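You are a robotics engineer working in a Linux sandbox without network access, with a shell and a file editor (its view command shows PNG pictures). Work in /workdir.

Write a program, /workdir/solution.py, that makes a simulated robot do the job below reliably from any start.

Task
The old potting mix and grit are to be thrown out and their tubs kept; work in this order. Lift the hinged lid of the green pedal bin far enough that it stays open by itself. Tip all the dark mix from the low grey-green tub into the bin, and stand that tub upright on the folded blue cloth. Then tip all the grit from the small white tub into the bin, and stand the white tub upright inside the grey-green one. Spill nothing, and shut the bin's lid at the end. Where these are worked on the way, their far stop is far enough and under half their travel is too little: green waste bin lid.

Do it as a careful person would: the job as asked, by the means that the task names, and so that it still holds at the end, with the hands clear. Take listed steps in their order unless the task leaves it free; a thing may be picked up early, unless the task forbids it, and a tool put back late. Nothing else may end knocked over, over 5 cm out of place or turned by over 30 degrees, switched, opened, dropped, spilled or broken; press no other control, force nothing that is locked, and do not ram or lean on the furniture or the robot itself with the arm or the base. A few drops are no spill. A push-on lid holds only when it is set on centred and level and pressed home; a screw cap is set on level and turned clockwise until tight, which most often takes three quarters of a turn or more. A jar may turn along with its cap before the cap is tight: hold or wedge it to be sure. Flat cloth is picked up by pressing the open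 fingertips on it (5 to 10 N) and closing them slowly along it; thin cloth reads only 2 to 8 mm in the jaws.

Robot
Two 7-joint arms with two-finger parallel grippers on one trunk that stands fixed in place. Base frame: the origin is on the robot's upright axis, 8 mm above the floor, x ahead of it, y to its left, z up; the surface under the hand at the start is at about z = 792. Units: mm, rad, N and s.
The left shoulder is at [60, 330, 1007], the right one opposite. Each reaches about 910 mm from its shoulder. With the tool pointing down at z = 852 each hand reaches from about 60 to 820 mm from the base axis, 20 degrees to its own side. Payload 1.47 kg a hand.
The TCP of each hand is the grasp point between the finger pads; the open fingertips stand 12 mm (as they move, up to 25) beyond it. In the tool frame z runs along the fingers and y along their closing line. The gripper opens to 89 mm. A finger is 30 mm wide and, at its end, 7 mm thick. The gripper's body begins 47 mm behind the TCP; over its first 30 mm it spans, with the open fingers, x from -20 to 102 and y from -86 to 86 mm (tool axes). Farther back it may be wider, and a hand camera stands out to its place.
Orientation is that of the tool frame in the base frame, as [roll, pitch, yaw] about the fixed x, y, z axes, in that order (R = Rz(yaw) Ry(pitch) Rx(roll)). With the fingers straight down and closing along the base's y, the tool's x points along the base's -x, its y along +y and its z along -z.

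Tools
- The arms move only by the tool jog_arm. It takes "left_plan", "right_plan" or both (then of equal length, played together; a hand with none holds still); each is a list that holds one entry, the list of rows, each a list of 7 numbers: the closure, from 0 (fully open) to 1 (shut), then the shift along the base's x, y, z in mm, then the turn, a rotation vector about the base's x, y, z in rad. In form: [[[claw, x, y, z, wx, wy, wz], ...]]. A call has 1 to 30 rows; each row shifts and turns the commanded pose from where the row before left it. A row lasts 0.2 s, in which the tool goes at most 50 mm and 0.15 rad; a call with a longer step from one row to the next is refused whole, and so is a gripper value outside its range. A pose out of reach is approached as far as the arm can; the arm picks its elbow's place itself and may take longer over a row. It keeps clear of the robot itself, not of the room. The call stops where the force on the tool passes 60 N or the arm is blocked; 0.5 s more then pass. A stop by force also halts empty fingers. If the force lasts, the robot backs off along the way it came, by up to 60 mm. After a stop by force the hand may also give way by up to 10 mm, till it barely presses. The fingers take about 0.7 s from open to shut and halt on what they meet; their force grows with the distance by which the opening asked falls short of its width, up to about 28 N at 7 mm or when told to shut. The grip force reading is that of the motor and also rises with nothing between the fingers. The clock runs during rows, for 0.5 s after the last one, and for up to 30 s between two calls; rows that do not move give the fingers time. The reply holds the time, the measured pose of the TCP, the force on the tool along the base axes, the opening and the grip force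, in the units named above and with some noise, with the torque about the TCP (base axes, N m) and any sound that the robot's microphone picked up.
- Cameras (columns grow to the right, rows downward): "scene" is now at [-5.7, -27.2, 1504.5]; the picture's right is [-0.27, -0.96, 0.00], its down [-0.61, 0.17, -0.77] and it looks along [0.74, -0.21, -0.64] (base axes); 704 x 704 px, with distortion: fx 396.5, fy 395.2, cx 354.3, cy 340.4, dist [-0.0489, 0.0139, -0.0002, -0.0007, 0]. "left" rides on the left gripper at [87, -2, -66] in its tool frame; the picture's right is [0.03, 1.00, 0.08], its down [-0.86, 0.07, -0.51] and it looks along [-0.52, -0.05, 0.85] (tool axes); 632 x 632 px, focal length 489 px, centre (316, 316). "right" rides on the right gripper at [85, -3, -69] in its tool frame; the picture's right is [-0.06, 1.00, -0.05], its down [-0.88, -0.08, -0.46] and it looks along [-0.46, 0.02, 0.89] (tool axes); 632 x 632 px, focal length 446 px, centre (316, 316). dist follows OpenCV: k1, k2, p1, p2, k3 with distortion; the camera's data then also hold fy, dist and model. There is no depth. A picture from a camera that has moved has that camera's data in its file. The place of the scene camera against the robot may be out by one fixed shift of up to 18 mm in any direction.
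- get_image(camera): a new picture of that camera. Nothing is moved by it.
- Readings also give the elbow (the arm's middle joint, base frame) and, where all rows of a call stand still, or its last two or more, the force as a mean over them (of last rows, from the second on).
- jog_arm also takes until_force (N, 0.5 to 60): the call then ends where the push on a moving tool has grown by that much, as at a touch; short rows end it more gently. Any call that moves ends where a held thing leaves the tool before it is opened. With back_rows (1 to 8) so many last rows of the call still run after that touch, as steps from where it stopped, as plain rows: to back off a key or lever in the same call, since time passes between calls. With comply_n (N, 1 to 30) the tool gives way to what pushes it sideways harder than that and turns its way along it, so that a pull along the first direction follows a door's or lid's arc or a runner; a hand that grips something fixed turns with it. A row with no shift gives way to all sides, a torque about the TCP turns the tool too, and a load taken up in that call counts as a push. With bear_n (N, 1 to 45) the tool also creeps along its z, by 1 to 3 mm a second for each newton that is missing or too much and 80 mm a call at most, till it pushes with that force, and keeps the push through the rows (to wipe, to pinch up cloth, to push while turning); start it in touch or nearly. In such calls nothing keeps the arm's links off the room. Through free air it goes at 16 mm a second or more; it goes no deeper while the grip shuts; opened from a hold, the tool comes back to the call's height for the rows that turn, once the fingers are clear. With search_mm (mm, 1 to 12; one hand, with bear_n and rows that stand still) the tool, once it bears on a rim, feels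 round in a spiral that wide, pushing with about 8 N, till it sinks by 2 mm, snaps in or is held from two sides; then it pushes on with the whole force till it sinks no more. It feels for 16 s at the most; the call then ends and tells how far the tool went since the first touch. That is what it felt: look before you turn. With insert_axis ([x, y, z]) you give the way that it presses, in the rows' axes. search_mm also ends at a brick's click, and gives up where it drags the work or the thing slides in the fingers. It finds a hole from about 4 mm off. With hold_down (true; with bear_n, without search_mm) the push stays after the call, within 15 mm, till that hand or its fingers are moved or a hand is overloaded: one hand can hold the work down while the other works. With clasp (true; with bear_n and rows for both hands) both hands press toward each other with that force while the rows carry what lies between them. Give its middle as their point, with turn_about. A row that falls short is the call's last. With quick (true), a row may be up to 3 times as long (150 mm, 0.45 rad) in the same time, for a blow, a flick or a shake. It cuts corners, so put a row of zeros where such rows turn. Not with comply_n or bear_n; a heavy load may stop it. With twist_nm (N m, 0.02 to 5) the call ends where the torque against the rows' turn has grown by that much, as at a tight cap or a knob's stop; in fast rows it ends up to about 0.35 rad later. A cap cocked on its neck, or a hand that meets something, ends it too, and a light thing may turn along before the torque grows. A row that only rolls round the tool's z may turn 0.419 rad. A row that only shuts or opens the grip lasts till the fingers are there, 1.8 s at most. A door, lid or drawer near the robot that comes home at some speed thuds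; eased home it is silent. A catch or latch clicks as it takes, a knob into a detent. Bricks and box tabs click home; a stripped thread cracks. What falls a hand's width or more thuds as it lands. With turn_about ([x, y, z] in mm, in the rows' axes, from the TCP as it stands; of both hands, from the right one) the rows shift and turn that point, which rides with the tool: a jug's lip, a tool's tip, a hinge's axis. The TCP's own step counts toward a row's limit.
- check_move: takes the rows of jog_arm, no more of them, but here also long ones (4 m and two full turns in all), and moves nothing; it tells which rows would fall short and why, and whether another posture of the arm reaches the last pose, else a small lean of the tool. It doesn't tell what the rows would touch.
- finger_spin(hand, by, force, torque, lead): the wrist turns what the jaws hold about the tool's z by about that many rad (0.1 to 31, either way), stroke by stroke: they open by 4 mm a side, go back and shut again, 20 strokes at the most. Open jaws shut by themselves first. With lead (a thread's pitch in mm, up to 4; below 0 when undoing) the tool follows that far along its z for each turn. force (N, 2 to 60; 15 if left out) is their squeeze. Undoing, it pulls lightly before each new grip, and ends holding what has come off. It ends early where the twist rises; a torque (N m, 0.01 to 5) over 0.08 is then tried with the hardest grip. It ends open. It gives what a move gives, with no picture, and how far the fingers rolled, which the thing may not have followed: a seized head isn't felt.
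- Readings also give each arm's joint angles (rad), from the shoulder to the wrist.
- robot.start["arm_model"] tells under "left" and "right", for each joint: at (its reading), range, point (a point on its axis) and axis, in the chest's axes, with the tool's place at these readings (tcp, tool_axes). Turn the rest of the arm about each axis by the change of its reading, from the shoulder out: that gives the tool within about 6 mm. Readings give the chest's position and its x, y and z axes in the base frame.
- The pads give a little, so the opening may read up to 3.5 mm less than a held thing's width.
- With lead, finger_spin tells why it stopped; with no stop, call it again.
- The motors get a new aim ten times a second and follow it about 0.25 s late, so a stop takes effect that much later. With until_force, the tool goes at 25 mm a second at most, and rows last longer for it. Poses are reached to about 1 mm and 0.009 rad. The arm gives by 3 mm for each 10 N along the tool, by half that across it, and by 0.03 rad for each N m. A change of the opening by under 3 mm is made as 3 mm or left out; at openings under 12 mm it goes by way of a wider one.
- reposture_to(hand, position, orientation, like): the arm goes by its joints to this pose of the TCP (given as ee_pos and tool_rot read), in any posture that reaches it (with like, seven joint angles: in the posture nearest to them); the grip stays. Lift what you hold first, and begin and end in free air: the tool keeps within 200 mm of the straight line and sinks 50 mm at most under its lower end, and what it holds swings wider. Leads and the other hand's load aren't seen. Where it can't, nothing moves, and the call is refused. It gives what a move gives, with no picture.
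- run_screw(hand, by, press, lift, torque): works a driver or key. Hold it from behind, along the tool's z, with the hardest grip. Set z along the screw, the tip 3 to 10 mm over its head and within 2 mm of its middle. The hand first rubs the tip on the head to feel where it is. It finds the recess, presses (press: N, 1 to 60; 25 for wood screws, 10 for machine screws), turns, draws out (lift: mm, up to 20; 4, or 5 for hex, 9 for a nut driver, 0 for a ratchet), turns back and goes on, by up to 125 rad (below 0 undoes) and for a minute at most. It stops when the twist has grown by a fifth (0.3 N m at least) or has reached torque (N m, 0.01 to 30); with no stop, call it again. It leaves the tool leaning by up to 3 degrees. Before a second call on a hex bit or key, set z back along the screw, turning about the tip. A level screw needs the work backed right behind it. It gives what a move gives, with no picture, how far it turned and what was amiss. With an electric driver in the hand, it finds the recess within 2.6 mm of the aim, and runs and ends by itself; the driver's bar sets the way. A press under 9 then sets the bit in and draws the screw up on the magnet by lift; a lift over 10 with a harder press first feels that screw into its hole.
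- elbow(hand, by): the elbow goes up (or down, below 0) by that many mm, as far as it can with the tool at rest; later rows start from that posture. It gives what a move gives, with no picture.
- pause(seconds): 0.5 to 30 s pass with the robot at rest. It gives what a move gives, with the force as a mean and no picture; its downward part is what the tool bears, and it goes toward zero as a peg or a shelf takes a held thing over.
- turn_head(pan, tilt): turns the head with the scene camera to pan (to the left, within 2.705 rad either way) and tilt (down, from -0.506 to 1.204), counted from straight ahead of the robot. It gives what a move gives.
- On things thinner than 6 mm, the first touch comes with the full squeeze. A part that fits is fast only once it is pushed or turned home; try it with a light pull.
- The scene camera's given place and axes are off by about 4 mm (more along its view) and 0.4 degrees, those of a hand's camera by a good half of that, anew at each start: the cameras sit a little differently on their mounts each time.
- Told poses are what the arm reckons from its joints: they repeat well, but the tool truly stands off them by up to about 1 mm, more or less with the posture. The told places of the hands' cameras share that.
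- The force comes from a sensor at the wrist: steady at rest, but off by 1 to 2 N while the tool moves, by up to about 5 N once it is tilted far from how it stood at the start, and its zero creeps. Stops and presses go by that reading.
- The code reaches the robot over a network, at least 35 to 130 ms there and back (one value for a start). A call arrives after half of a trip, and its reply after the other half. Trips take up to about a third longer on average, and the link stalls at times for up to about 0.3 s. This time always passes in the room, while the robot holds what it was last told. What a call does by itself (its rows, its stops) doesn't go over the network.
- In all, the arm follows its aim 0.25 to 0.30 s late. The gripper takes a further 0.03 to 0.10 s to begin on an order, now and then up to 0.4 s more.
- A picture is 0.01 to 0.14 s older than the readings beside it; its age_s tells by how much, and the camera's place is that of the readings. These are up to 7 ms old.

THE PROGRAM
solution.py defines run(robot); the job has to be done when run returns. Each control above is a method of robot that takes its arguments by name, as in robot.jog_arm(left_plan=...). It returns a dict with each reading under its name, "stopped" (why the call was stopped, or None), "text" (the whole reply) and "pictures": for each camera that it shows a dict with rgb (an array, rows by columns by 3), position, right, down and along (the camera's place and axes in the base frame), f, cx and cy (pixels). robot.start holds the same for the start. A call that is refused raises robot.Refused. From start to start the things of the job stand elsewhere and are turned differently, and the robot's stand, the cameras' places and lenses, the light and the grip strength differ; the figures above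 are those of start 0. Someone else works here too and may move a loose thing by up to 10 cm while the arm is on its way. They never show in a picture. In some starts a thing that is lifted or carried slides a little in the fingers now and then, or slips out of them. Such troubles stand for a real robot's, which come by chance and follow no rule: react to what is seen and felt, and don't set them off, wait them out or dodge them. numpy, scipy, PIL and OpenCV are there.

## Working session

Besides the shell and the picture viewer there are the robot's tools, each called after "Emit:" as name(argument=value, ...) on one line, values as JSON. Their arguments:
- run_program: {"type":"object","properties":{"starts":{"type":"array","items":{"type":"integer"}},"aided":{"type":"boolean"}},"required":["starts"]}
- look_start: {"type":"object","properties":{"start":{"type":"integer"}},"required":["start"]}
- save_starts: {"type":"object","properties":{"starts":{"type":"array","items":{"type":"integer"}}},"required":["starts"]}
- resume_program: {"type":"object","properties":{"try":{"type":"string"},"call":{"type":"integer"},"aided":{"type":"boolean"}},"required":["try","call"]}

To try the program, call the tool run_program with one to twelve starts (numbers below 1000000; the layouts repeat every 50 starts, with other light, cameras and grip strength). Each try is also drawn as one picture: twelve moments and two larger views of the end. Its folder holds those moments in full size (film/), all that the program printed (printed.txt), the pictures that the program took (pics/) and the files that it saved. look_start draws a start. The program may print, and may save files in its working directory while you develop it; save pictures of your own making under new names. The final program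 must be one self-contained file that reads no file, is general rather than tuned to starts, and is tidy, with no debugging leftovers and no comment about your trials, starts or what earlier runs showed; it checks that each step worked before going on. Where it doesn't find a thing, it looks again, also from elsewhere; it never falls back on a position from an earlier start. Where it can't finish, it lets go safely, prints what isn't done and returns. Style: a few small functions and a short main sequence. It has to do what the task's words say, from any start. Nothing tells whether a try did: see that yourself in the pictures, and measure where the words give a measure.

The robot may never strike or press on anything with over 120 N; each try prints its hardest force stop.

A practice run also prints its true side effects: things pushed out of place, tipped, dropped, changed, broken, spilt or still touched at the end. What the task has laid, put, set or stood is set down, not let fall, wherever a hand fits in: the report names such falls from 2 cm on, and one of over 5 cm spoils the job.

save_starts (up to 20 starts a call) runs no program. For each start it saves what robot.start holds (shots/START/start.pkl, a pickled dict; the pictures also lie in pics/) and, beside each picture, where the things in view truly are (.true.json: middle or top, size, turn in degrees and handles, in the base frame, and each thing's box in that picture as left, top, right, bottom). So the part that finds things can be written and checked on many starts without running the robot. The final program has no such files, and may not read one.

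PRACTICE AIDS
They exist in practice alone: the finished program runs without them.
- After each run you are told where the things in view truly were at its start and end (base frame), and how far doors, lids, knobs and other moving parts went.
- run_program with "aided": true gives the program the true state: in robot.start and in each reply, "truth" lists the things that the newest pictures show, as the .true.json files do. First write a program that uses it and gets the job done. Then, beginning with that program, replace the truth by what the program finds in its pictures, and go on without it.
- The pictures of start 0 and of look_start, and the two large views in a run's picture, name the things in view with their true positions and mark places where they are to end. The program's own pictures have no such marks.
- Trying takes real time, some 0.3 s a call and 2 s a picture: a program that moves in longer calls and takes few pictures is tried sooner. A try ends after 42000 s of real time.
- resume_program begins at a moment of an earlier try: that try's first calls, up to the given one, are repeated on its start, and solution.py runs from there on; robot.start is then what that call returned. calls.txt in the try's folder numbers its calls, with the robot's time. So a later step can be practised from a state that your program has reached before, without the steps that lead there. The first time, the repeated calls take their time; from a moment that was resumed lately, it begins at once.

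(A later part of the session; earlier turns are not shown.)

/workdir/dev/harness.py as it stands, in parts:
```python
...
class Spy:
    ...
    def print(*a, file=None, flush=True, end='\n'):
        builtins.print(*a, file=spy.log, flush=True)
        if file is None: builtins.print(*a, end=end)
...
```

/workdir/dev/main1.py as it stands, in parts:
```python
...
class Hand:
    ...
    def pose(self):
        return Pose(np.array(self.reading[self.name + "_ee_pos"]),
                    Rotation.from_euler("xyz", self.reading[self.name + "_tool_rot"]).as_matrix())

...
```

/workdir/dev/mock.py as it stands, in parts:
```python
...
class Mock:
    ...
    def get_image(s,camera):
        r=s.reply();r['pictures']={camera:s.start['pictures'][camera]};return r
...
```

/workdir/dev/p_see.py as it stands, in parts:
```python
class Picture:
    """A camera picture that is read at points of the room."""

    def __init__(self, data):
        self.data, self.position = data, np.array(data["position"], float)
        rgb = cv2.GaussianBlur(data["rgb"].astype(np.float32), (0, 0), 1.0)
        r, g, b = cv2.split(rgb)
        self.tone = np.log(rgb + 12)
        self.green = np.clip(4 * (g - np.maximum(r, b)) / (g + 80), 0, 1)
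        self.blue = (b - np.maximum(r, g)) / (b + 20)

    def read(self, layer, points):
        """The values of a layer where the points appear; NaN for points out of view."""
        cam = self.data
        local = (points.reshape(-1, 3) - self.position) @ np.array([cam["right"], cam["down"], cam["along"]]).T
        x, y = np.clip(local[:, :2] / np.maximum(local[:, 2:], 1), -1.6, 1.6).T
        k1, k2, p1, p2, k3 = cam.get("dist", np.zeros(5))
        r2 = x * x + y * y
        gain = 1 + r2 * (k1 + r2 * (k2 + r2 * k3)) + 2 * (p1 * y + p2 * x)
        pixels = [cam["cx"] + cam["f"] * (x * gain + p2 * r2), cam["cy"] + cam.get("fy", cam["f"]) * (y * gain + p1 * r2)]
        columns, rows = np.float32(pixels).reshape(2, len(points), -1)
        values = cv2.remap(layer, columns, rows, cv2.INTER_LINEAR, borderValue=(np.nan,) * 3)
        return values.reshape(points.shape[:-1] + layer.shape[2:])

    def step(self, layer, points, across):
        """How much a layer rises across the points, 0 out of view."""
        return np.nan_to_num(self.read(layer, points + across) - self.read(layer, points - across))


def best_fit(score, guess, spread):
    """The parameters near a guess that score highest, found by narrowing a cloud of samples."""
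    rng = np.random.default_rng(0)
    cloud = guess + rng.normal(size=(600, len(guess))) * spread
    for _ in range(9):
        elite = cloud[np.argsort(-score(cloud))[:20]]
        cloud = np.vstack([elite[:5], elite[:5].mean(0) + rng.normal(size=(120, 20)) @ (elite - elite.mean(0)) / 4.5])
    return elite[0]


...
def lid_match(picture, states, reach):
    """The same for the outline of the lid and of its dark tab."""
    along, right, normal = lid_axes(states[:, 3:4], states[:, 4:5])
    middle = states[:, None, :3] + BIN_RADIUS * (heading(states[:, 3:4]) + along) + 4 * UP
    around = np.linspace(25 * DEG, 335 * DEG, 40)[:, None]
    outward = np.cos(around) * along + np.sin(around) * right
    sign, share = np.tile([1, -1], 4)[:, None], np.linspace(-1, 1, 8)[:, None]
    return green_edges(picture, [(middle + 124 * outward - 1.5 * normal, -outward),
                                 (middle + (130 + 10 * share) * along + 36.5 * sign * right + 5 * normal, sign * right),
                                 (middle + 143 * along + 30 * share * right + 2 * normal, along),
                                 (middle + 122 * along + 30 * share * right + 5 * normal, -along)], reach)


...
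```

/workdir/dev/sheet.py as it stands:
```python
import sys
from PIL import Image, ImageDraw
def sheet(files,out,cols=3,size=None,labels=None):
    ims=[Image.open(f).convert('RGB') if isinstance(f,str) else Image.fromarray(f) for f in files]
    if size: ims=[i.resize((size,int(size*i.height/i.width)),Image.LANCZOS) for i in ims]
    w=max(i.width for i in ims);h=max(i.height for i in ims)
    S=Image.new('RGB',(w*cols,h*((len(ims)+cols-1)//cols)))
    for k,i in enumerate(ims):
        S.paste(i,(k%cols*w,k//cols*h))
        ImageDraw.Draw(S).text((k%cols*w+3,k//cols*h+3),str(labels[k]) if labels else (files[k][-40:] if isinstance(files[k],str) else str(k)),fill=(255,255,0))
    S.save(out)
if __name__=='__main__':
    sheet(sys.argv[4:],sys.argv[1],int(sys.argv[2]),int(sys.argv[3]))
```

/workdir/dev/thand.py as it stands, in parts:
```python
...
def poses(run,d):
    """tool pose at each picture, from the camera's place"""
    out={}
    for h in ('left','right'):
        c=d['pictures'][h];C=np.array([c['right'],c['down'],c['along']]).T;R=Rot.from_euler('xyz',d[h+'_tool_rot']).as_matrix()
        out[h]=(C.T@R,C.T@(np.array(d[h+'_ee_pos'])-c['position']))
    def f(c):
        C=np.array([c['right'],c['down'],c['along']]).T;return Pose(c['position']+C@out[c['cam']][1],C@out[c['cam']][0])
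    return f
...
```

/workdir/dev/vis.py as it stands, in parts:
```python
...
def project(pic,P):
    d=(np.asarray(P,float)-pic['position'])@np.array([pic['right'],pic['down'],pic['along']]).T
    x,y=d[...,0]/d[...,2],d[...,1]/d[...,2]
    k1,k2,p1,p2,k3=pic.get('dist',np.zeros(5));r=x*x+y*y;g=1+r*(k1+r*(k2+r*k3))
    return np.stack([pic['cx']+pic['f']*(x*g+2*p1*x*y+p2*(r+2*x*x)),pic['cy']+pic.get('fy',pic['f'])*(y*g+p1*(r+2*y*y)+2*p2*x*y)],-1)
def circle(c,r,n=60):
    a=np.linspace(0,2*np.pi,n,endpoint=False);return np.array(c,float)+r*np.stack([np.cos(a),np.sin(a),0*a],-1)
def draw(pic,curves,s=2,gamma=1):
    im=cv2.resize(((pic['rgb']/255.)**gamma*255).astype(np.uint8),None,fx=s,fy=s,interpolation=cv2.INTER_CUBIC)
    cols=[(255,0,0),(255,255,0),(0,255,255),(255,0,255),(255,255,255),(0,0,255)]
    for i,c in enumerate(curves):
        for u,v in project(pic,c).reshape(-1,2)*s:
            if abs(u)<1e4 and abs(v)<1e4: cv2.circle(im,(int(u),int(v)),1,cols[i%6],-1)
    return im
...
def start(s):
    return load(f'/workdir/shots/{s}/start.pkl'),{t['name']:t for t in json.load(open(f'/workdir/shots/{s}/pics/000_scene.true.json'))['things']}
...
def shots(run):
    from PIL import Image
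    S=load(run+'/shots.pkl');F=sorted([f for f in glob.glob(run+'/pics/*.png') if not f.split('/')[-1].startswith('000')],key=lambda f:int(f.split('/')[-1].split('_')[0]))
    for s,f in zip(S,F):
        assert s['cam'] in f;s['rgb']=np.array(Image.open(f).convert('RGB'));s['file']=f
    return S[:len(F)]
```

```bash
mkdir -p /workdir/dev/src && cd /workdir/dev/src && cat > a_head.py <<'E'
"""Tips two tubs out into a pedal bin, nests them on the cloth and shuts the bin.

Lengths are in mm, angles in rad, forces in N, and places in the robot's base frame.
"""
from collections import namedtuple
from contextlib import suppress
from dataclasses import dataclass

import cv2
import numpy as np
from scipy.spatial.transform import Rotation

DEG = np.pi / 180
UP = np.array([0.0, 0.0, 1.0])
FLAT = np.array([1.0, 1.0, 0.0])

NOMINAL_BENCH = 792.0
BIN_RADIUS, BIN_HEIGHT = 125.0, 345.0
CLOTH_HEIGHT, TUB_FLOOR = 19.0, 4.0

FULL_OPENING, FORK_OPENING, THINNEST_GRIP = 89.0, 58.0, 1.5
GRIP_DEPTH = 34.0
ARM_REACH = 640.0

# Points and directions in the tool frame.
WRIST = np.array([-76.0, 0.0, -247.0])
CAMERA, CAMERA_AXIS = np.array([86.0, 0.0, -67.0]), np.array([-0.48, 0.0, 0.88])
HAND_OUTLINE = np.array([[x, sign * y, z] for sign in (1, -1) for x, y, z in
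                         [(104, 18, -55), (104, 18, -90), (20, 72, -47), (-20, 72, -47), (40, 60, -110)]])
WRIST_OUTLINE = np.array([[x, sign * y, z] for sign in (1, -1) for x, y, z in
                          [(-70, 30, -110), (50, 50, -250), (-125, 50, -250)]])

Pose = namedtuple("Pose", "p R")


class Trouble(Exception):
    """A step did not work as planned."""


# ---------------------------------------------------------------- geometry

def unit(v):
    return v / np.linalg.norm(v)


def span(v):
    return np.hypot(v[..., 0], v[..., 1])


def heading(angle):
    return np.stack([np.cos(angle), np.sin(angle), np.zeros_like(angle)], -1)


def azimuth(v):
    return np.arctan2(v[..., 1], v[..., 0])


def grid(*axes):
    return np.stack(np.meshgrid(*axes), -1).reshape(-1, len(axes))


def turn(vector):
    return Rotation.from_rotvec(vector).as_matrix()


def turn_between(start, end):
    return Rotation.from_matrix(end @ start.T).as_rotvec()


def shifted(pose, by):
    return Pose(pose.p + by, pose.R)


def tool_axes(toward, lean):
    """Fingers that lean from straight down toward a bearing and close level, with the camera on top."""
    z = heading(toward) * np.sin(lean) - UP * np.cos(lean)
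    x = heading(toward) * np.cos(lean) + UP * np.sin(lean)
    return np.column_stack([x, np.cross(z, x), z])


def lid_frame(mouth, yaw, angle):
    """The lid's middle and its directions: toward the tab, to the robot's right, and out of its top."""
    back, angle = heading(yaw), np.asarray(angle)[..., None]
    along, normal = UP * np.sin(angle) - back * np.cos(angle), UP * np.cos(angle) + back * np.sin(angle)
    return mouth + BIN_RADIUS * (back + along) + 4 * UP, along, np.cross(normal, along), normal


E
cat > b_see.py <<'E'
# ---------------------------------------------------------------- seeing

RING = heading(np.arange(0, 360, 5) * DEG)


class Picture:
    """A camera picture that is read at points of the room."""

    def __init__(self, robot, camera):
        self.camera = robot.get_image(camera=camera)["pictures"][camera]
        self.position = np.array(self.camera["position"], float)
        self.axes = np.array([self.camera[axis] for axis in ("right", "down", "along")])
        rgb = cv2.GaussianBlur(self.camera["rgb"].astype(np.float32), (0, 0), 1.0)
        r, g, b = cv2.split(rgb)
        self.tone = np.log(rgb + 12)
        self.green = np.clip(4 * (g - np.maximum(r, b)) / (g + 80), 0, 1)
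        self.blue = np.minimum(b - r, 2 * (b - g)) / (b + 20)

    def read(self, layer, points):
        """The values of a layer where the points appear; NaN for points out of view."""
        cam = self.camera
        local = (points.reshape(-1, 3) - self.position) @ self.axes.T
        x, y = np.clip(local[:, :2] / np.maximum(local[:, 2:], 1), -1.6, 1.6).T
        k1, k2, p1, p2, k3 = cam.get("dist", np.zeros(5))
        r2 = x * x + y * y
        gain = 1 + r2 * (k1 + r2 * (k2 + r2 * k3)) + 2 * (p1 * y + p2 * x)
        columns = cam["cx"] + cam["f"] * (x * gain + p2 * r2)
        rows = cam["cy"] + cam.get("fy", cam["f"]) * (y * gain + p1 * r2)
        maps = np.float32([columns, rows]).reshape(2, len(points), -1)
        values = cv2.remap(layer, *maps, cv2.INTER_LINEAR, borderValue=(np.nan,) * 3)
        return values.reshape(points.shape[:-1] + layer.shape[2:])

    def rise(self, layer, points, across):
        """How much a layer rises across the points; 0 out of view."""
        return np.nan_to_num(self.read(layer, points + across) - self.read(layer, points - across))

    def ground(self, height, pitch):
        """A square mesh of points at a height that about fills the picture."""
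        distance = (height - self.position[2]) / self.axes[2, 2]
        steps = np.arange(-0.7 * distance, 0.7 * distance, pitch)
        return self.position + distance * self.axes[2] + grid(steps, steps, 0).reshape(len(steps), -1, 3)


def best_fit(score, guess, spread):
    """The parameters near a guess that score highest, found by narrowing a cloud of samples."""
    rng = np.random.default_rng(0)
    cloud = guess + rng.normal(size=(600, len(guess))) * spread
    for _ in range(9):
        elite = cloud[np.argsort(-score(cloud))[:20]]
        scatter = rng.normal(size=(120, 20)) @ (elite - elite.mean(0)) / np.sqrt(20)
        cloud = np.vstack([elite[:5], elite[:5].mean(0) + scatter])
    return elite[0]


def green_edges(picture, edges, reach):
    return np.hstack([picture.rise(picture.green, points, reach * inward) for points, inward in edges]).mean(1)


def body_match(picture, states, reach):
    """How plainly green ends on the outline of the bin's body, for states (x, y, z, yaw, lid angle)."""
    mouth = states[:, None, :3]
    view = picture.position - mouth
    graze = np.arccos(np.minimum(121 / span(view), 1))
    front = heading(azimuth(view) + graze * np.linspace(-0.9, 0.9, 20))
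    sides = heading(azimuth(view) + graze * np.tile([1, -1], 12))
    return green_edges(picture, [(mouth + 121 * front - 9.5 * UP, -UP),
                                 (mouth + 121 * front[:, ::2] - 316 * UP, 2 * UP),
                                 (mouth + 121 * sides - np.linspace(30, 290, 24)[:, None] * UP, -sides)], reach)


def lid_match(picture, states, reach):
    """The same for the outline of the lid and of its dark tab."""
    middle, along, right, normal = lid_frame(states[:, None, :3], states[:, 3:4], states[:, 4:5])
    around = np.linspace(25, 335, 40)[:, None] * DEG
    outward = np.cos(around) * along + np.sin(around) * right
    flank, share = np.tile([1, -1], 4)[:, None] * right, np.linspace(-1, 1, 8)[:, None]
    return green_edges(picture, [(middle + 124 * outward - 1.5 * normal, -outward),
                                 (middle + (130 + 10 * share) * along + 36.5 * flank + 5 * normal, flank),
                                 (middle + 143 * along + 30 * share * right + 2 * normal, along),
                                 (middle + 122 * along + 30 * share * right + 5 * normal, -along)], reach)


@dataclass
class Bin:
    mouth: np.ndarray = None
    yaw: float = None
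    lid_angle: float = None

    @property
    def foot(self):
        return self.mouth - BIN_HEIGHT * UP

    def lid(self, angle):
        return lid_frame(self.mouth, self.yaw, angle)

    def find(self, pictures):
        """Fit first the body and then the lid to the pictures; tell whether they show the bin."""
        def score(reach, *matches):
            return lambda states: np.mean([match(p, states, reach) for p in pictures for match in matches], 0)
        states = grid(np.arange(300, 950, 15), np.arange(-500, 500, 15), NOMINAL_BENCH + BIN_HEIGHT)
        mouth = best_fit(score(6, body_match), states[score(14, body_match)(states).argmax()], 18)
        mouth = best_fit(score(3, body_match), mouth, 4)
        if score(5, body_match)(mouth[None])[0] < 0.3:
            return False
        states = grid(*mouth, np.arange(-75, 76, 2) * DEG, np.r_[0, 10:95:3] * DEG)
        state = states[score(5, lid_match)(states).argmax()]
        state = best_fit(score(3, body_match, lid_match), state, [4, 4, 4, 2 * DEG, DEG])
        self.mouth, self.yaw, self.lid_angle = state[:3], state[3], state[4]
        return True


@dataclass
class Cloth:
    name: str
    top: np.ndarray = None
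    view_distance = 480.0

    @property
    def seat(self):
        return self.top

    def sighting(self, picture, work):
        """Confidence and place of the cloth: the circle round a blue patch, of which a tub may hide the middle."""
        mesh = picture.ground(work.bin.foot[2] + CLOTH_HEIGHT / 2, 2.0)
        blue = cv2.morphologyEx(np.uint8(picture.read(picture.blue, mesh) > 0.28), cv2.MORPH_OPEN, np.ones((3, 3)))
        if not blue.any():
            return -1.0, None
        points = mesh[blue > 0]
        densest = points[cv2.GaussianBlur(np.float32(blue), (0, 0), 25)[blue > 0].argmax()]
        middle, radius = cv2.minEnclosingCircle(np.float32(points[span(points - densest) < 230, :2]))
        return 1 - abs(radius - 112) / 15, np.array([*middle, work.bin.foot[2] + CLOTH_HEIGHT])


@dataclass
class Tub:
    name: str
    radius: float
    height: float
    wall_bounds: list
    base: object
    top: np.ndarray = None
    full: bool = True
    view_distance = 270.0

    @property
    def seat(self):
        return self.top - (self.height - TUB_FLOOR) * UP

    def rim_arcs(self, picture, tops, reach):
        """How plainly an edge runs along each of twelve arcs of a rim at these places; mere texture averages out."""
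        rises = picture.rise(picture.tone, tops[:, None] + self.radius * RING, reach * RING)
        arcs = rises.reshape(len(tops), 12, -1, 3).mean(2)
        strength = np.hypot(arcs.mean(2), 4 * arcs.std(2))
        return strength / (strength + 0.25)

    def wall_looks(self, picture, tops):
        """The far wall's lightness over the tub's inside and over the whole picture, and its green over red and blue."""
        far = heading(azimuth(tops - picture.position)[:, None] + np.linspace(-80, 80, 21) * DEG)
        wall = np.median(np.nan_to_num(picture.read(picture.tone, tops[:, None] + (self.radius - 3.5) * far)), 1)
        disc = self.radius * np.vstack([0.3 * RING[::4], 0.55 * RING[::2], 0.8 * RING[::2]])
        inside = np.nan_to_num(picture.read(picture.tone, tops[:, None] + disc).mean(2), nan=picture.tone.max())
        return np.column_stack([wall.mean(1) - np.percentile(inside, 15, axis=1), wall.mean(1) - np.median(picture.tone),
                                wall[:, 1] - wall[:, 0], wall[:, 1] - wall[:, 2]])

    def sighting(self, picture, work):
        """Confidence and place of the best circle of this tub's size and colour."""
        tops = picture.ground(work.bin.foot[2] + self.height, 5.0).reshape(-1, 3)
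        if work.cloth.top is not None:
            tops[span(tops - work.cloth.top) < 80, 2] += CLOTH_HEIGHT
        scores = self.rim_arcs(picture, tops, 4).mean(1)
        best = np.argsort(-scores)[:300]
        looks = self.wall_looks(picture, tops[best])
        scores = scores[best] - np.abs(looks - np.clip(looks, *np.transpose(self.wall_bounds))).sum(1)
        tops = tops[best[scores.argmax()]] + grid(np.arange(-6, 6.5, 0.5), np.arange(-6, 6.5, 0.5), 0)
        return scores.max() - 0.52, tops[self.rim_arcs(picture, tops, 2).mean(1).argmax()]

    def shows_grains(self, picture):
        """Whether a spot on the tub's floor stands out from its neighbours on both sides."""
        outward = heading(np.arange(0, 360, 2) * DEG)
        floor = self.seat + np.arange(0, 0.8 * self.radius, 1.5)[:, None, None] * outward
        here, *beside = (picture.read(picture.tone, floor + gap * np.cross(UP, outward))[..., 1] for gap in (0, -7, 7))
        return np.nanmax(np.minimum(*beside) - here)


E
cd .. && cat > tp.py <<'E'
from vis import *
from types import SimpleNamespace as NS
exec(open('/workdir/dev/src/a_head.py').read()+open('/workdir/dev/src/b_see.py').read())
def pic(s): return Picture(NS(get_image=lambda camera:{'pictures':{camera:s}}),'x')
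def ttop(s,n):
    t=s['truth'][n];return np.array([*t['centre'][:2],t['top_z'] if 'top_z' in t else t['foot_top_z'][1]])
MIX,GRIT,CLOTH,BIN='tub of potting mix','tub of grit','folded cleaning cloth','green waste bin'
def wk(s):
    return NS(bin=Bin(ttop(s,BIN)),cloth=Cloth('c',ttop(s,CLOTH)))
def tubs():
    return {MIX:Tub('m',67,62,[(0.25,1.5),(-0.95,0.15),(-0.1,0.24),(-0.04,0.28)],None),GRIT:Tub('g',41.5,75,[(0.5,2.2),(0.1,1.2),(-0.2,0.13),(-0.1,0.25)],None)}
def runs(*p): return sorted(r for x in p for r in glob.glob('/workdir/runs/%s*'%x))
def inview(s,P,m=0):
    uv=project(s,P);return ((uv>m)&(uv<s['rgb'].shape[0]-m)).all() and ((np.asarray(P)-s['position'])@s['along']>0).all()
E
cat > t1.py <<'E'
from tp import *
for r in runs('009','010'):
    S=shots(r);tags=sorted({s['tag'] for s in S if s['tag'].startswith('stand')},key=lambda t:int(t.split(':')[1]))
    if not tags: continue
    out=[]
    L=[s for s in S if s['tag']==tags[-1]]
    for s,n in zip(L+L[-1:],(MIX,GRIT,GRIT,MIX)):
        t=tubs()[n];P=pic(s);c,t.top=t.sighting(P,wk(s));out.append('%.2f e%.0f g%.2f'%(c,span(t.top-ttop(s,n)),t.shows_grains(P)))
    for s in (L[0],L[-1]):
        c,top=Cloth('c').sighting(pic(s),wk(s));out.append('cloth %.2f e%.0f'%(c,span(top-ttop(s,CLOTH)) if top is not None else -1))
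    print(r[-11:],' | '.join(out))
E
python3 t1.py
```

```text
/009_start1 0.24 e1 g0.04 | 0.16 e1 g0.18 | 0.33 e2 g0.19 | 0.20 e0 g0.20 | cloth 0.48 e2 | cloth 0.43 e2
009_start10 0.25 e1 g0.07 | 0.13 e1 g0.25 | 0.32 e4 g0.16 | 0.28 e1 g0.18 | cloth 0.63 e6 | cloth 0.63 e5
009_start11 0.21 e2 g0.06 | 0.20 e2 g0.20 | -0.12 e772 g0.35 | 0.21 e2 g0.05 | cloth 0.67 e4 | cloth 0.67 e3
009_start12 0.22 e3 g0.08 | 0.12 e2 g0.20 | 0.32 e3 g0.21 | 0.24 e3 g0.19 | cloth 0.60 e2 | cloth 0.60 e3
/009_start2 0.25 e5 g0.03 | 0.18 e4 g0.18 | 0.32 e6 g0.16 | 0.24 e5 g0.18 | cloth 0.42 e9 | cloth 0.42 e7
/009_start3 0.18 e2 g0.06 | 0.11 e2 g0.20 | 0.31 e2 g0.17 | 0.23 e2 g0.16 | cloth 0.62 e7 | cloth 0.56 e6
/009_start5 0.22 e2 g0.07 | 0.13 e4 g0.16 | 0.33 e1 g0.08 | 0.25 e1 g0.26 | cloth 0.51 e4 | cloth 0.46 e3
/009_start6 0.25 e1 g0.02 | 0.15 e4 g0.12 | 0.33 e2 g0.18 | 0.26 e2 g0.15 | cloth 0.55 e5 | cloth 0.54 e5
/009_start7 0.24 e0 g0.05 | 0.14 e1 g0.14 | 0.32 e1 g0.04 | 0.22 e1 g0.23 | cloth 0.57 e5 | cloth 0.56 e5
/009_start8 0.23 e4 g0.04 | 0.16 e2 g0.18 | 0.33 e4 g0.10 | 0.22 e3 g0.15 | cloth 0.66 e3 | cloth 0.66 e7
/009_start9 0.23 e3 g0.03 | 0.14 e2 g0.20 | 0.32 e3 g0.05 | 0.28 e3 g0.17 | cloth 0.68 e8 | cloth 0.72 e8
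010_start10 0.28 e1 g0.44 | 0.11 e1 g0.22 | 0.31 e3 g0.07 | 0.26 e1 g0.69 | cloth 0.66 e5 | cloth 0.66 e4
010_start12 0.23 e3 g0.26 | 0.12 e2 g0.18 | 0.32 e2 g0.15 | 0.27 e3 g0.18 | cloth 0.48 e3 | cloth 0.52 e2
010_start13 0.26 e2 g0.03 | 0.13 e4 g0.19 | 0.31 e2 g0.18 | 0.28 e2 g0.34 | cloth 0.65 e7 | cloth 0.69 e8
010_start14 0.26 e4 g0.88 | 0.21 e2 g0.21 | 0.31 e5 g0.16 | 0.25 e3 g0.26 | cloth 0.64 e7 | cloth 0.69 e7
010_start15 0.22 e3 g0.83 | 0.12 e2 g0.15 | 0.34 e3 g0.18 | 0.25 e3 g0.73 | cloth 0.60 e4 | cloth 0.58 e4
010_start16 0.19 e2 g0.65 | 0.17 e2 g0.19 | 0.33 e3 g0.09 | 0.22 e3 g0.39 | cloth 0.56 e6 | cloth 0.53 e6
010_start17 0.24 e1 g0.60 | 0.23 e2 g0.21 | 0.33 e1 g0.21 | 0.22 e4 g0.66 | cloth 0.55 e2 | cloth 0.53 e3
010_start18 0.25 e3 g0.94 | 0.18 e2 g0.16 | 0.34 e2 g0.09 | 0.19 e2 g0.42 | cloth 0.55 e7 | cloth 0.53 e6
010_start19 0.26 e3 g0.06 | 0.15 e1 g0.20 | 0.33 e3 g0.11 | 0.24 e3 g0.20 | cloth 0.70 e6 | cloth 0.65 e6
010_start21 0.22 e4 g0.46 | 0.17 e3 g0.21 | 0.30 e3 g0.05 | 0.24 e3 g0.67 | cloth 0.65 e7 | cloth 0.65 e8
010_start22 0.27 e5 g0.02 | 0.17 e1 g0.14 | 0.33 e5 g0.21 | 0.27 e5 g0.19 | cloth 0.57 e7 | cloth 0.54 e7
/010_start9 0.24 e1 g0.04 | 0.14 e1 g0.21 | 0.32 e2 g0.05 | 0.26 e3 g0.21 | cloth 0.68 e5 | cloth 0.68 e6
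```

```bash
cd /workdir/dev && python3 - <<'E'
import re
p='/workdir/dev/src/b_see.py';s=open(p).read()
i=s.index('    def shows_grains')
s=s[:i]+'''    def shows_grains(self, picture):
        """Whether a spot on the tub's floor stands out from the rest of its circle round the middle."""
        floor = self.seat + np.arange(4, 0.8 * self.radius, 1.5)[:, None, None] * heading(np.arange(0, 360, 2) * DEG)
        tone = picture.read(picture.tone, floor)[..., 1]
        return np.nanmax(np.abs(tone - median_filter(tone, (1, 25), mode="wrap")))


'''
open(p,'w').write(s)
p='/workdir/dev/src/a_head.py';s=open(p).read()
open(p,'w').write(s.replace('from scipy.spatial','from scipy.ndimage import median_filter\nfrom scipy.spatial'))
E
python3 t1.py | awk '{print $1,$4,$8,$12}' | tr '\n' ';'; echo
cat > t2.py <<'E'
from tp import *
from multiprocessing import Pool
def one(r):
    O=[]
    for i,s in enumerate(shots(r)):
        if s['cam']=='scene' or s['along'][2]>-.8 or not s['tag'].startswith('pick'): continue
        w=wk(s);h=s['position'][2]-w.bin.foot[2]
        if h<290: continue
        P=pic(s)
        for n,t in list(tubs().items())+[(CLOTH,Cloth('c'))]:
            T=ttop(s,n);c,top=t.sighting(P,w);e=span(top-T) if top is not None else 999
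            O.append((n,r[-11:],i,round(h),inview(s,circle(T,getattr(t,'radius',100))),round(float(c),2),round(e),t.wall_looks(P,top[None])[0] if n!=CLOTH else 0))
    return O
O=sum(Pool(2).map(one,runs('009','010')),[])
for n in (MIX,GRIT,CLOTH):
    o=[x for x in O if x[0]==n];print(n)
    T=[x for x in o if x[4]];print(' in view',len(T),'conf',np.percentile([x[5] for x in T],[0,5,50]),'err',np.percentile([x[6] for x in T],[50,95,100]))
    for x in sorted(T,key=lambda x:x[5])[:5]: print('  ',x[1:])
    if n!=CLOTH: print(np.percentile([x[7] for x in T if x[6]<10],[0,3,50,97,100],axis=0))
    print(' false')
    for x in sorted([x for x in o if x[6]>14],key=lambda x:-x[5])[:6]: print('  ',x[1:])
E
python3 t2.py
```

```text
/009_start1 g0.06 g0.07 g0.08;009_start10 g0.07 g0.06 g0.15;009_start11 g0.07 g0.11 g0.34;009_start12 g0.07 g0.13 g0.08;/009_start2 g0.05 g0.07 g0.07;/009_start3 g0.06 g0.04 g0.12;/009_start5 g0.08 g0.08 g0.08;/009_start6 g0.03 g0.10 g0.05;/009_start7 g0.05 g0.05 g0.08;/009_start8 g0.04 g0.06 g0.11;/009_start9 g0.04 g0.06 g0.09;010_start10 g0.57 g0.06 g0.07;010_start12 g0.43 g0.11 g0.07;010_start13 g0.04 g0.12 g0.06;010_start14 g0.91 g0.09 g0.14;010_start15 g0.86 g0.15 g0.08;010_start16 g0.68 g0.12 g0.06;010_start17 g0.65 g0.12 g0.09;010_start18 g1.00 g0.06 g0.10;010_start19 g0.07 g0.09 g0.10;010_start21 g0.54 g0.07 g0.06;010_start22 g0.04 g0.10 g0.05;/010_start9 g0.09 g0.05 g0.08;multiprocessing.pool.RemoteTraceback: 
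"""
Traceback (most recent call last):
  File "/workdir/dev/t2.py", line 11, in one
    T=ttop(s,n);c,top=t.sighting(P,w);e=span(top-T) if top is not None else 999
                      ~~~~~~~~~~^^^^^
  File "<string>", line 258, in sighting
  File "<string>", line 239, in rim_arcs
  File "<string>", line 123, in rise
  File "<string>", line 118, in read
cv2.error: OpenCV(4.12.0) /io/opencv/modules/imgproc/src/imgwarp.cpp:1713: error: (-215:Assertion failed) dst.cols < SHRT_MAX && dst.rows < SHRT_MAX && src.cols < SHRT_MAX && src.rows < SHRT_MAX in function 'remap'

"""

The above exception was the direct cause of the following exception:

Traceback (most recent call last):
  File "/workdir/dev/t2.py", line 14, in <module>
    O=sum(Pool(2).map(one,runs('009','010')),[])
          ~~~~~~~~~~~^^^^^^^^^^^^^^^^^^^^^^^
cv2.error: OpenCV(4.12.0) /io/opencv/modules/imgproc/src/imgwarp.cpp:1713: error: (-215:Assertion failed) dst.cols < SHRT_MAX && dst.rows < SHRT_MAX && src.cols < SHRT_MAX && src.rows < SHRT_MAX in function 'remap'
```

```bash
cd /workdir/dev && python3 - <<'E'
p='/workdir/dev/src/b_see.py';s=open(p).read()
s=s.replace("steps = np.arange(-0.7 * distance, 0.7 * distance, pitch)","half = min(0.7 * distance, 440)\n        steps = np.arange(-half, half, pitch)")
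open(p,'w').write(s)
E
time python3 t2.py
cat > t3.py <<'E'
from tp import *
rng=np.random.default_rng(0)
res={MIX:[],GRIT:[]}
for r in runs('010'):
    S=shots(r);tags=sorted({s['tag'] for s in S if s['tag'].startswith('pick') and '>' not in s['tag']},key=lambda t:int(t.split(':')[1]))
    for s,n in zip([s for s in S if s['tag']==tags[3]],(MIX,GRIT,GRIT)):
        t=tubs()[n];P=pic(s);T=ttop(s,n)
        def sc(c):
            tops=c+grid(np.arange(-8,9,2),np.arange(-8,9,2),0)
            a=np.sort(t.rim_arcs(P,tops,2),1)
            return [a[:,-k:].mean(1).max() for k in (3,4,5)]+[a[:,-k].max() for k in (3,4)]
        res[n].append((sc(T),[sc(T+heading(np.array(rng.uniform(0,7)))*rng.uniform(30,70)) for _ in range(30)]))
for n in res:
    print(n,np.percentile([x[0] for x in res[n]],[0,5,50],axis=0),np.percentile(np.concatenate([x[1] for x in res[n]]),[50,90,99],axis=0),sep='\n')
E
python3 t3.py
```

```text
tub of potting mix
 in view 50 conf [-0.1  -0.01  0.22] err [  3.   38.4 812. ]
   ('010_start15', 38, 628, np.True_, -0.1, 812, array([ 0.25, -0.06, -0.07,  0.15], dtype=float32))
   ('/009_start7', 38, 626, np.True_, -0.09, 812, array([ 0.43,  0.11, -0.11,  0.21], dtype=float32))
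   ('010_start14', 38, 632, np.True_, -0.03, 42, array([ 0.02, -0.56, -0.07,  0.08], dtype=float32))
   ('/009_start6', 38, 630, np.True_, 0.01, 34, array([ 0.45, -0.41, -0.07, -0.03], dtype=float32))
   ('010_start17', 38, 625, np.True_, 0.15, 20, array([ 0.56, -0.35,  0.14,  0.1 ], dtype=float32))
[[ 0.92 -0.51 -0.03  0.04]
 [ 1.   -0.48 -0.02  0.06]
 [ 1.14 -0.28  0.08  0.14]
 [ 1.29 -0.03  0.14  0.2 ]
 [ 1.37  0.12  0.17  0.22]]
 false
   ('010_start17', 38, 625, np.True_, 0.15, 20, array([ 0.56, -0.35,  0.14,  0.1 ], dtype=float32))
   ('/009_start1', 24, 491, np.False_, 0.11, 751, array([ 0.91,  0.04, -0.12,  0.01], dtype=float32))
   ('010_start22', 24, 486, np.False_, 0.11, 718, array([ 0.91, -0.1 , -0.1 , -0.03], dtype=float32))
   ('010_start14', 24, 486, np.False_, 0.05, 765, array([ 0.59, -0.44, -0.22,  0.12], dtype=float32))
   ('010_start17', 24, 486, np.False_, 0.04, 595, array([ 0.79, -0.5 , -0.15,  0.2 ], dtype=float32))
   ('/009_start5', 38, 626, np.False_, 0.02, 659, array([ 0.32,  0.08, -0.03,  0.04], dtype=float32))
tub of grit
 in view 75 conf [0.07 0.13 0.17] err [  3.   69.1 381. ]
   ('009_start11', 24, 488, np.True_, 0.07, 381, array([ 0.52,  0.18, -0.23,  0.22], dtype=float32))
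   ('/009_start7', 24, 485, np.True_, 0.1, 352, array([ 0.31,  0.1 , -0.38,  0.33], dtype=float32))
   ('/009_start3', 39, 347, np.True_, 0.13, 3, array([1.1 , 0.36, 0.03, 0.07], dtype=float32))
   ('/009_start6', 38, 630, np.True_, 0.13, 3, array([ 0.86,  0.31, -0.03,  0.05], dtype=float32))
   ('/009_start7', 38, 626, np.True_, 0.13, 5, array([0.81, 0.34, 0.  , 0.12], dtype=float32))
[[ 0.55 -0.07 -0.16 -0.06]
 [ 0.61 -0.05 -0.13 -0.02]
 [ 1.18  0.45 -0.03  0.07]
 [ 1.74  0.65  0.05  0.18]
 [ 1.81  0.68  0.1   0.19]]
 false
   ('010_start21', 24, 481, np.True_, 0.14, 214, array([ 0.66,  0.27, -0.19,  0.28], dtype=float32))
   ('010_start15', 24, 490, np.True_, 0.13, 280, array([ 0.54,  0.11, -0.3 ,  0.22], dtype=float32))
   ('/009_start7', 24, 485, np.True_, 0.1, 352, array([ 0.31,  0.1 , -0.38,  0.33], dtype=float32))
   ('009_start11', 24, 488, np.True_, 0.07, 381, array([ 0.52,  0.18, -0.23,  0.22], dtype=float32))
   ('/009_start2', 10, 498, np.False_, 0.07, 584, array([0.86, 0.07, 0.02, 0.29], dtype=float32))
   ('010_start14', 10, 496, np.False_, 0.07, 961, array([ 0.42,  0.81, -0.03,  0.06], dtype=float32))
folded cleaning cloth
 in view 12 conf [-4.72 -3.05  0.55] err [ 5.5 62.7 88. ]
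   ('010_start15', 38, 628, np.True_, -4.72, 88, 0)
   ('010_start14', 38, 632, np.True_, -1.68, 42, 0)
   ('/009_start7', 38, 626, np.True_, -1.06, 42, 0)
   ('/009_start6', 38, 630, np.True_, -0.86, 35, 0)
   ('/009_start1', 10, 492, np.True_, 0.49, 1, 0)
 false
   ('010_start16', 10, 500, np.False_, -0.11, 21, 0)
   ('010_start22', 10, 492, np.False_, -0.25, 22, 0)
   ('/009_start8', 10, 497, np.False_, -0.66, 26, 0)
   ('/009_start3', 11, 334, np.False_, -0.71, 32, 0)
   ('/009_start2', 11, 332, np.False_, -0.8, 47, 0)
   ('/009_start5', 10, 489, np.False_, -0.83, 38, 0)
tub of potting mix
[[0.75 0.71 0.6  0.7  0.64]
 [0.76 0.72 0.63 0.71 0.65]
 [0.79 0.75 0.71 0.75 0.71]]
[[0.62 0.56 0.49 0.57 0.47]
 [0.68 0.64 0.59 0.64 0.57]
 [0.72 0.68 0.65 0.69 0.63]]
tub of grit
[[0.77 0.67 0.61 0.7  0.58]
 [0.78 0.74 0.69 0.71 0.69]
 [0.83 0.81 0.79 0.8  0.76]]
[[0.56 0.51 0.46 0.5  0.42]
 [0.67 0.62 0.58 0.61 0.56]
 [0.75 0.71 0.66 0.7  0.64]]
real	0m45.366s
user	1m24.117s
sys	0m4.437s
```

```bash
cd /workdir/dev && cat > t4.py <<'E'
from tp import *
ims=[];lab=[]
for r,i,n in eval(sys.argv[1]):
    s=shots('/workdir/runs/'+r)[i];t=tubs()[n];P=pic(s);c,top=t.sighting(P,wk(s));T=ttop(s,n)
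    ims.append(draw(s,[circle(top,t.radius),circle(T,t.radius,24)],1));lab.append('%s %.2f true %.2f %s'%(r,c,t.rim_arcs(P,T+grid(*[np.arange(-6,7,2)]*2,0),4).mean(1).max()-.52,t.wall_looks(P,T[None])[0]))
sheet(ims,'/tmp/a.png',4,420,lab)
E
python3 t4.py "[('009_start1',24,MIX),('010_start22',24,MIX),('010_start21',24,GRIT),('010_start15',24,GRIT),('009_start7',24,GRIT),('009_start11',24,GRIT),('009_start2',10,GRIT),('010_start14',10,GRIT)]"
```

```text
(no output)
```

View /tmp/a.png

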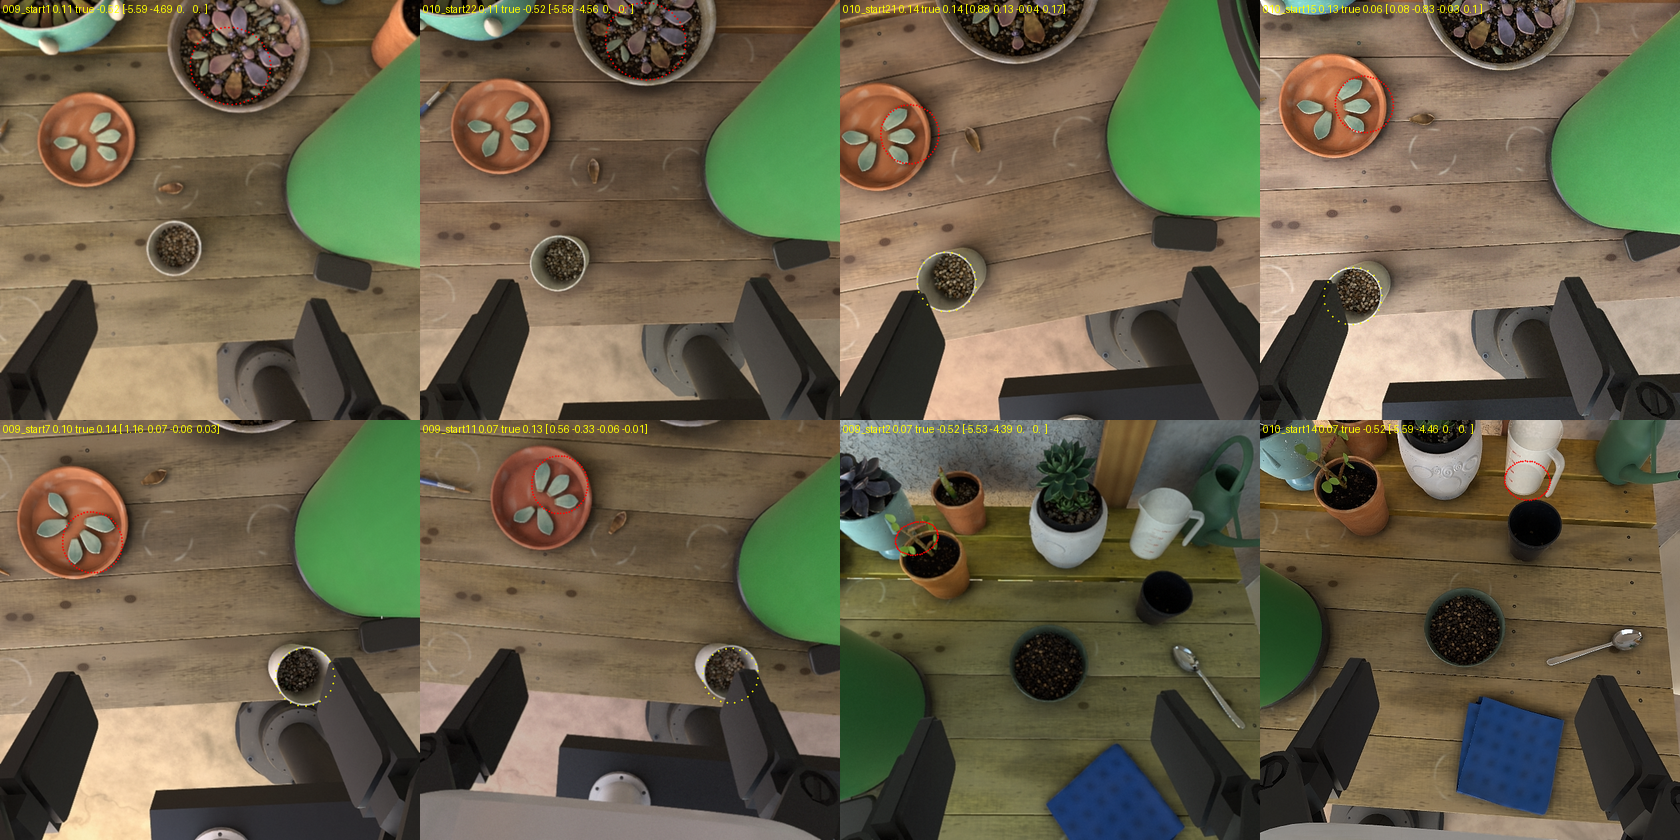

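```bash
cd /workdir/dev && cat > t5.py <<'E'
from tp import *
from multiprocessing import Pool
def contrast(d,k): return np.hypot(d.mean(-1),k*d.std(-1))
def mk(c0,kr,kc,mode):
    def rim_arcs(self,picture,tops,reach):
        a,b=(picture.read(picture.tone,tops[:,None]+(self.radius+g)*RING).reshape(len(tops),12,-1,3) for g in (-reach,reach))
        st=contrast((a-b).mean(2),kc)
        ra,rb=(contrast(np.diff(x,axis=2),kc).mean(2) for x in (a,b))
        ro=(ra+rb)/2 if mode==0 else np.minimum(ra,rb) if mode==1 else rb
        return np.nan_to_num(st/(st+c0+kr*ro))
    return rim_arcs
V=[(.25,0,4,0),(.1,2,4,0),(.05,4,4,0),(.05,4,2,0),(.1,3,4,1),(.05,4,4,2),(.1,3,2,2)]
def one(r):
    O=[];S=shots(r);rng=np.random.default_rng(0)
    tags=sorted({s['tag'] for s in S if s['tag'].startswith('pick') and '>' not in s['tag']},key=lambda t:int(t.split(':')[1]))
    for i,s in enumerate(S):
        if s['cam']=='scene' or s['along'][2]>-.85 or not s['tag'].startswith(('pick')): continue
        w=wk(s);h=s['position'][2]-w.bin.foot[2]
        if h<290 or h>600: continue
        P=pic(s)
        for n,t in tubs().items():
            T=ttop(s,n);tops=P.ground(T[2],5).reshape(-1,3);sc=mk(.1,1,4,2)(t,P,tops,4).mean(1)
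            far=span(tops-T)>14;F=tops[far][np.argsort(-sc[far])[:150]];L=t.wall_looks(P,F);pen=np.abs(L-np.clip(L,*np.transpose(t.wall_bounds))).sum(1)
            N=tops[~far];vis=inview(s,circle(T,t.radius)) and project(s,T)[1]<400
            for j,v in enumerate(V):
                f=mk(*v);fs=f(t,P,F,4).mean(1)-pen;g=grid(np.arange(-4,4.5,1),np.arange(-4,4.5,1),0);k=fs.argmax()
                O.append((n,j,0,fs.max(),f(t,P,F[k]+g,2).mean(1).max()-pen[k]))
                if vis:
                    ts=f(t,P,N,4).mean(1);O.append((n,j,1,ts.max(),f(t,P,N[ts.argmax()]+g,2).mean(1).max()))
    if '010' in r:
      for s,n in zip([s for s in S if s['tag']==tags[3]],(MIX,GRIT,GRIT)):
        t=tubs()[n];P=pic(s);T=ttop(s,n)
        for j,v in enumerate(V):
            def sc(c):
                a=np.sort(mk(*v)(t,P,c+grid(np.arange(-8,9,1),np.arange(-8,9,1),0),2),1);return a[:,-3:].mean(1).max(),a[:,-4:].mean(1).max()
            O.append((n,j,3,*sc(T)));O+=[(n,j,2,*sc(T+heading(np.array(rng.uniform(0,7)))*rng.uniform(30,70))) for _ in range(8)]
    return O
O=sum(Pool(2).map(one,runs('009','010')),[])
for j,v in enumerate(V):
    print(v)
    for n in (MIX,GRIT):
        g=lambda k,c,p:np.percentile([x[c] for x in O if x[:3]==(n,j,k)],p)
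        print('  ',n[-4:],'coarse F',g(0,3,[90,100]),'T',g(1,3,[0,10]),'fine F',g(0,4,[90,100]),'T',g(1,4,[0,10]),'close3 F',g(2,3,[90,100]),'T',g(3,3,[0,10]),'close4 F',g(2,4,[90,100]),'T',g(3,4,[0,10]))
E
time python3 t5.py
```

```text
(0.25, 0, 4, 0)
    mix coarse F [0.58 0.68] T [0.58 0.72] fine F [0.48 0.62] T [0.56 0.66] close3 F [0.68 0.71] T [0.77 0.77] close4 F [0.63 0.68] T [0.58 0.6 ]
   grit coarse F [0.59 0.65] T [0.64 0.67] fine F [0.51 0.56] T [0.59 0.66] close3 F [0.67 0.79] T [0.77 0.81] close4 F [0.63 0.73] T [0.69 0.78]
(0.1, 2, 4, 0)
    mix coarse F [0.55 0.6 ] T [0.54 0.7 ] fine F [0.46 0.51] T [0.53 0.65] close3 F [0.4  0.51] T [0.67 0.69] close4 F [0.36 0.45] T [0.51 0.52]
   grit coarse F [0.51 0.59] T [0.61 0.69] fine F [0.44 0.53] T [0.56 0.71] close3 F [0.51 0.58] T [0.62 0.76] close4 F [0.45 0.55] T [0.53 0.72]
(0.05, 4, 4, 0)
    mix coarse F [0.47 0.54] T [0.46 0.63] fine F [0.39 0.46] T [0.46 0.57] close3 F [0.35 0.38] T [0.59 0.59] close4 F [0.29 0.32] T [0.46 0.46]
   grit coarse F [0.42 0.53] T [0.54 0.64] fine F [0.35 0.47] T [0.5  0.68] close3 F [0.43 0.56] T [0.53 0.69] close4 F [0.37 0.5 ] T [0.45 0.64]
(0.05, 4, 2, 0)
    mix coarse F [0.48 0.54] T [0.45 0.58] fine F [0.41 0.45] T [0.45 0.55] close3 F [0.29 0.39] T [0.52 0.54] close4 F [0.25 0.32] T [0.41 0.42]
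   grit coarse F [0.4  0.53] T [0.54 0.61] fine F [0.34 0.48] T [0.49 0.65] close3 F [0.44 0.58] T [0.54 0.7 ] close4 F [0.37 0.53] T [0.45 0.65]
(0.1, 3, 4, 1)
    mix coarse F [0.56 0.6 ] T [0.56 0.72] fine F [0.45 0.5 ] T [0.54 0.66] close3 F [0.38 0.44] T [0.68 0.7 ] close4 F [0.33 0.37] T [0.52 0.55]
   grit coarse F [0.54 0.62] T [0.62 0.69] fine F [0.45 0.58] T [0.52 0.7 ] close3 F [0.6  0.73] T [0.66 0.81] close4 F [0.52 0.68] T [0.55 0.76]
(0.05, 4, 4, 2)
    mix coarse F [0.53 0.58] T [0.54 0.67] fine F [0.42 0.47] T [0.52 0.61] close3 F [0.35 0.44] T [0.67 0.68] close4 F [0.29 0.36] T [0.51 0.54]
   grit coarse F [0.46 0.56] T [0.58 0.67] fine F [0.4  0.55] T [0.49 0.67] close3 F [0.47 0.72] T [0.66 0.8 ] close4 F [0.41 0.64] T [0.55 0.74]
(0.1, 3, 2, 2)
    mix coarse F [0.53 0.6 ] T [0.54 0.63] fine F [0.42 0.48] T [0.51 0.57] close3 F [0.42 0.54] T [0.7  0.71] close4 F [0.35 0.47] T [0.54 0.54]
   grit coarse F [0.45 0.55] T [0.58 0.63] fine F [0.38 0.54] T [0.52 0.65] close3 F [0.47 0.58] T [0.66 0.8 ] close4 F [0.42 0.53] T [0.56 0.72]
real	1m2.744s
user	1m59.405s
sys	0m3.391s
```

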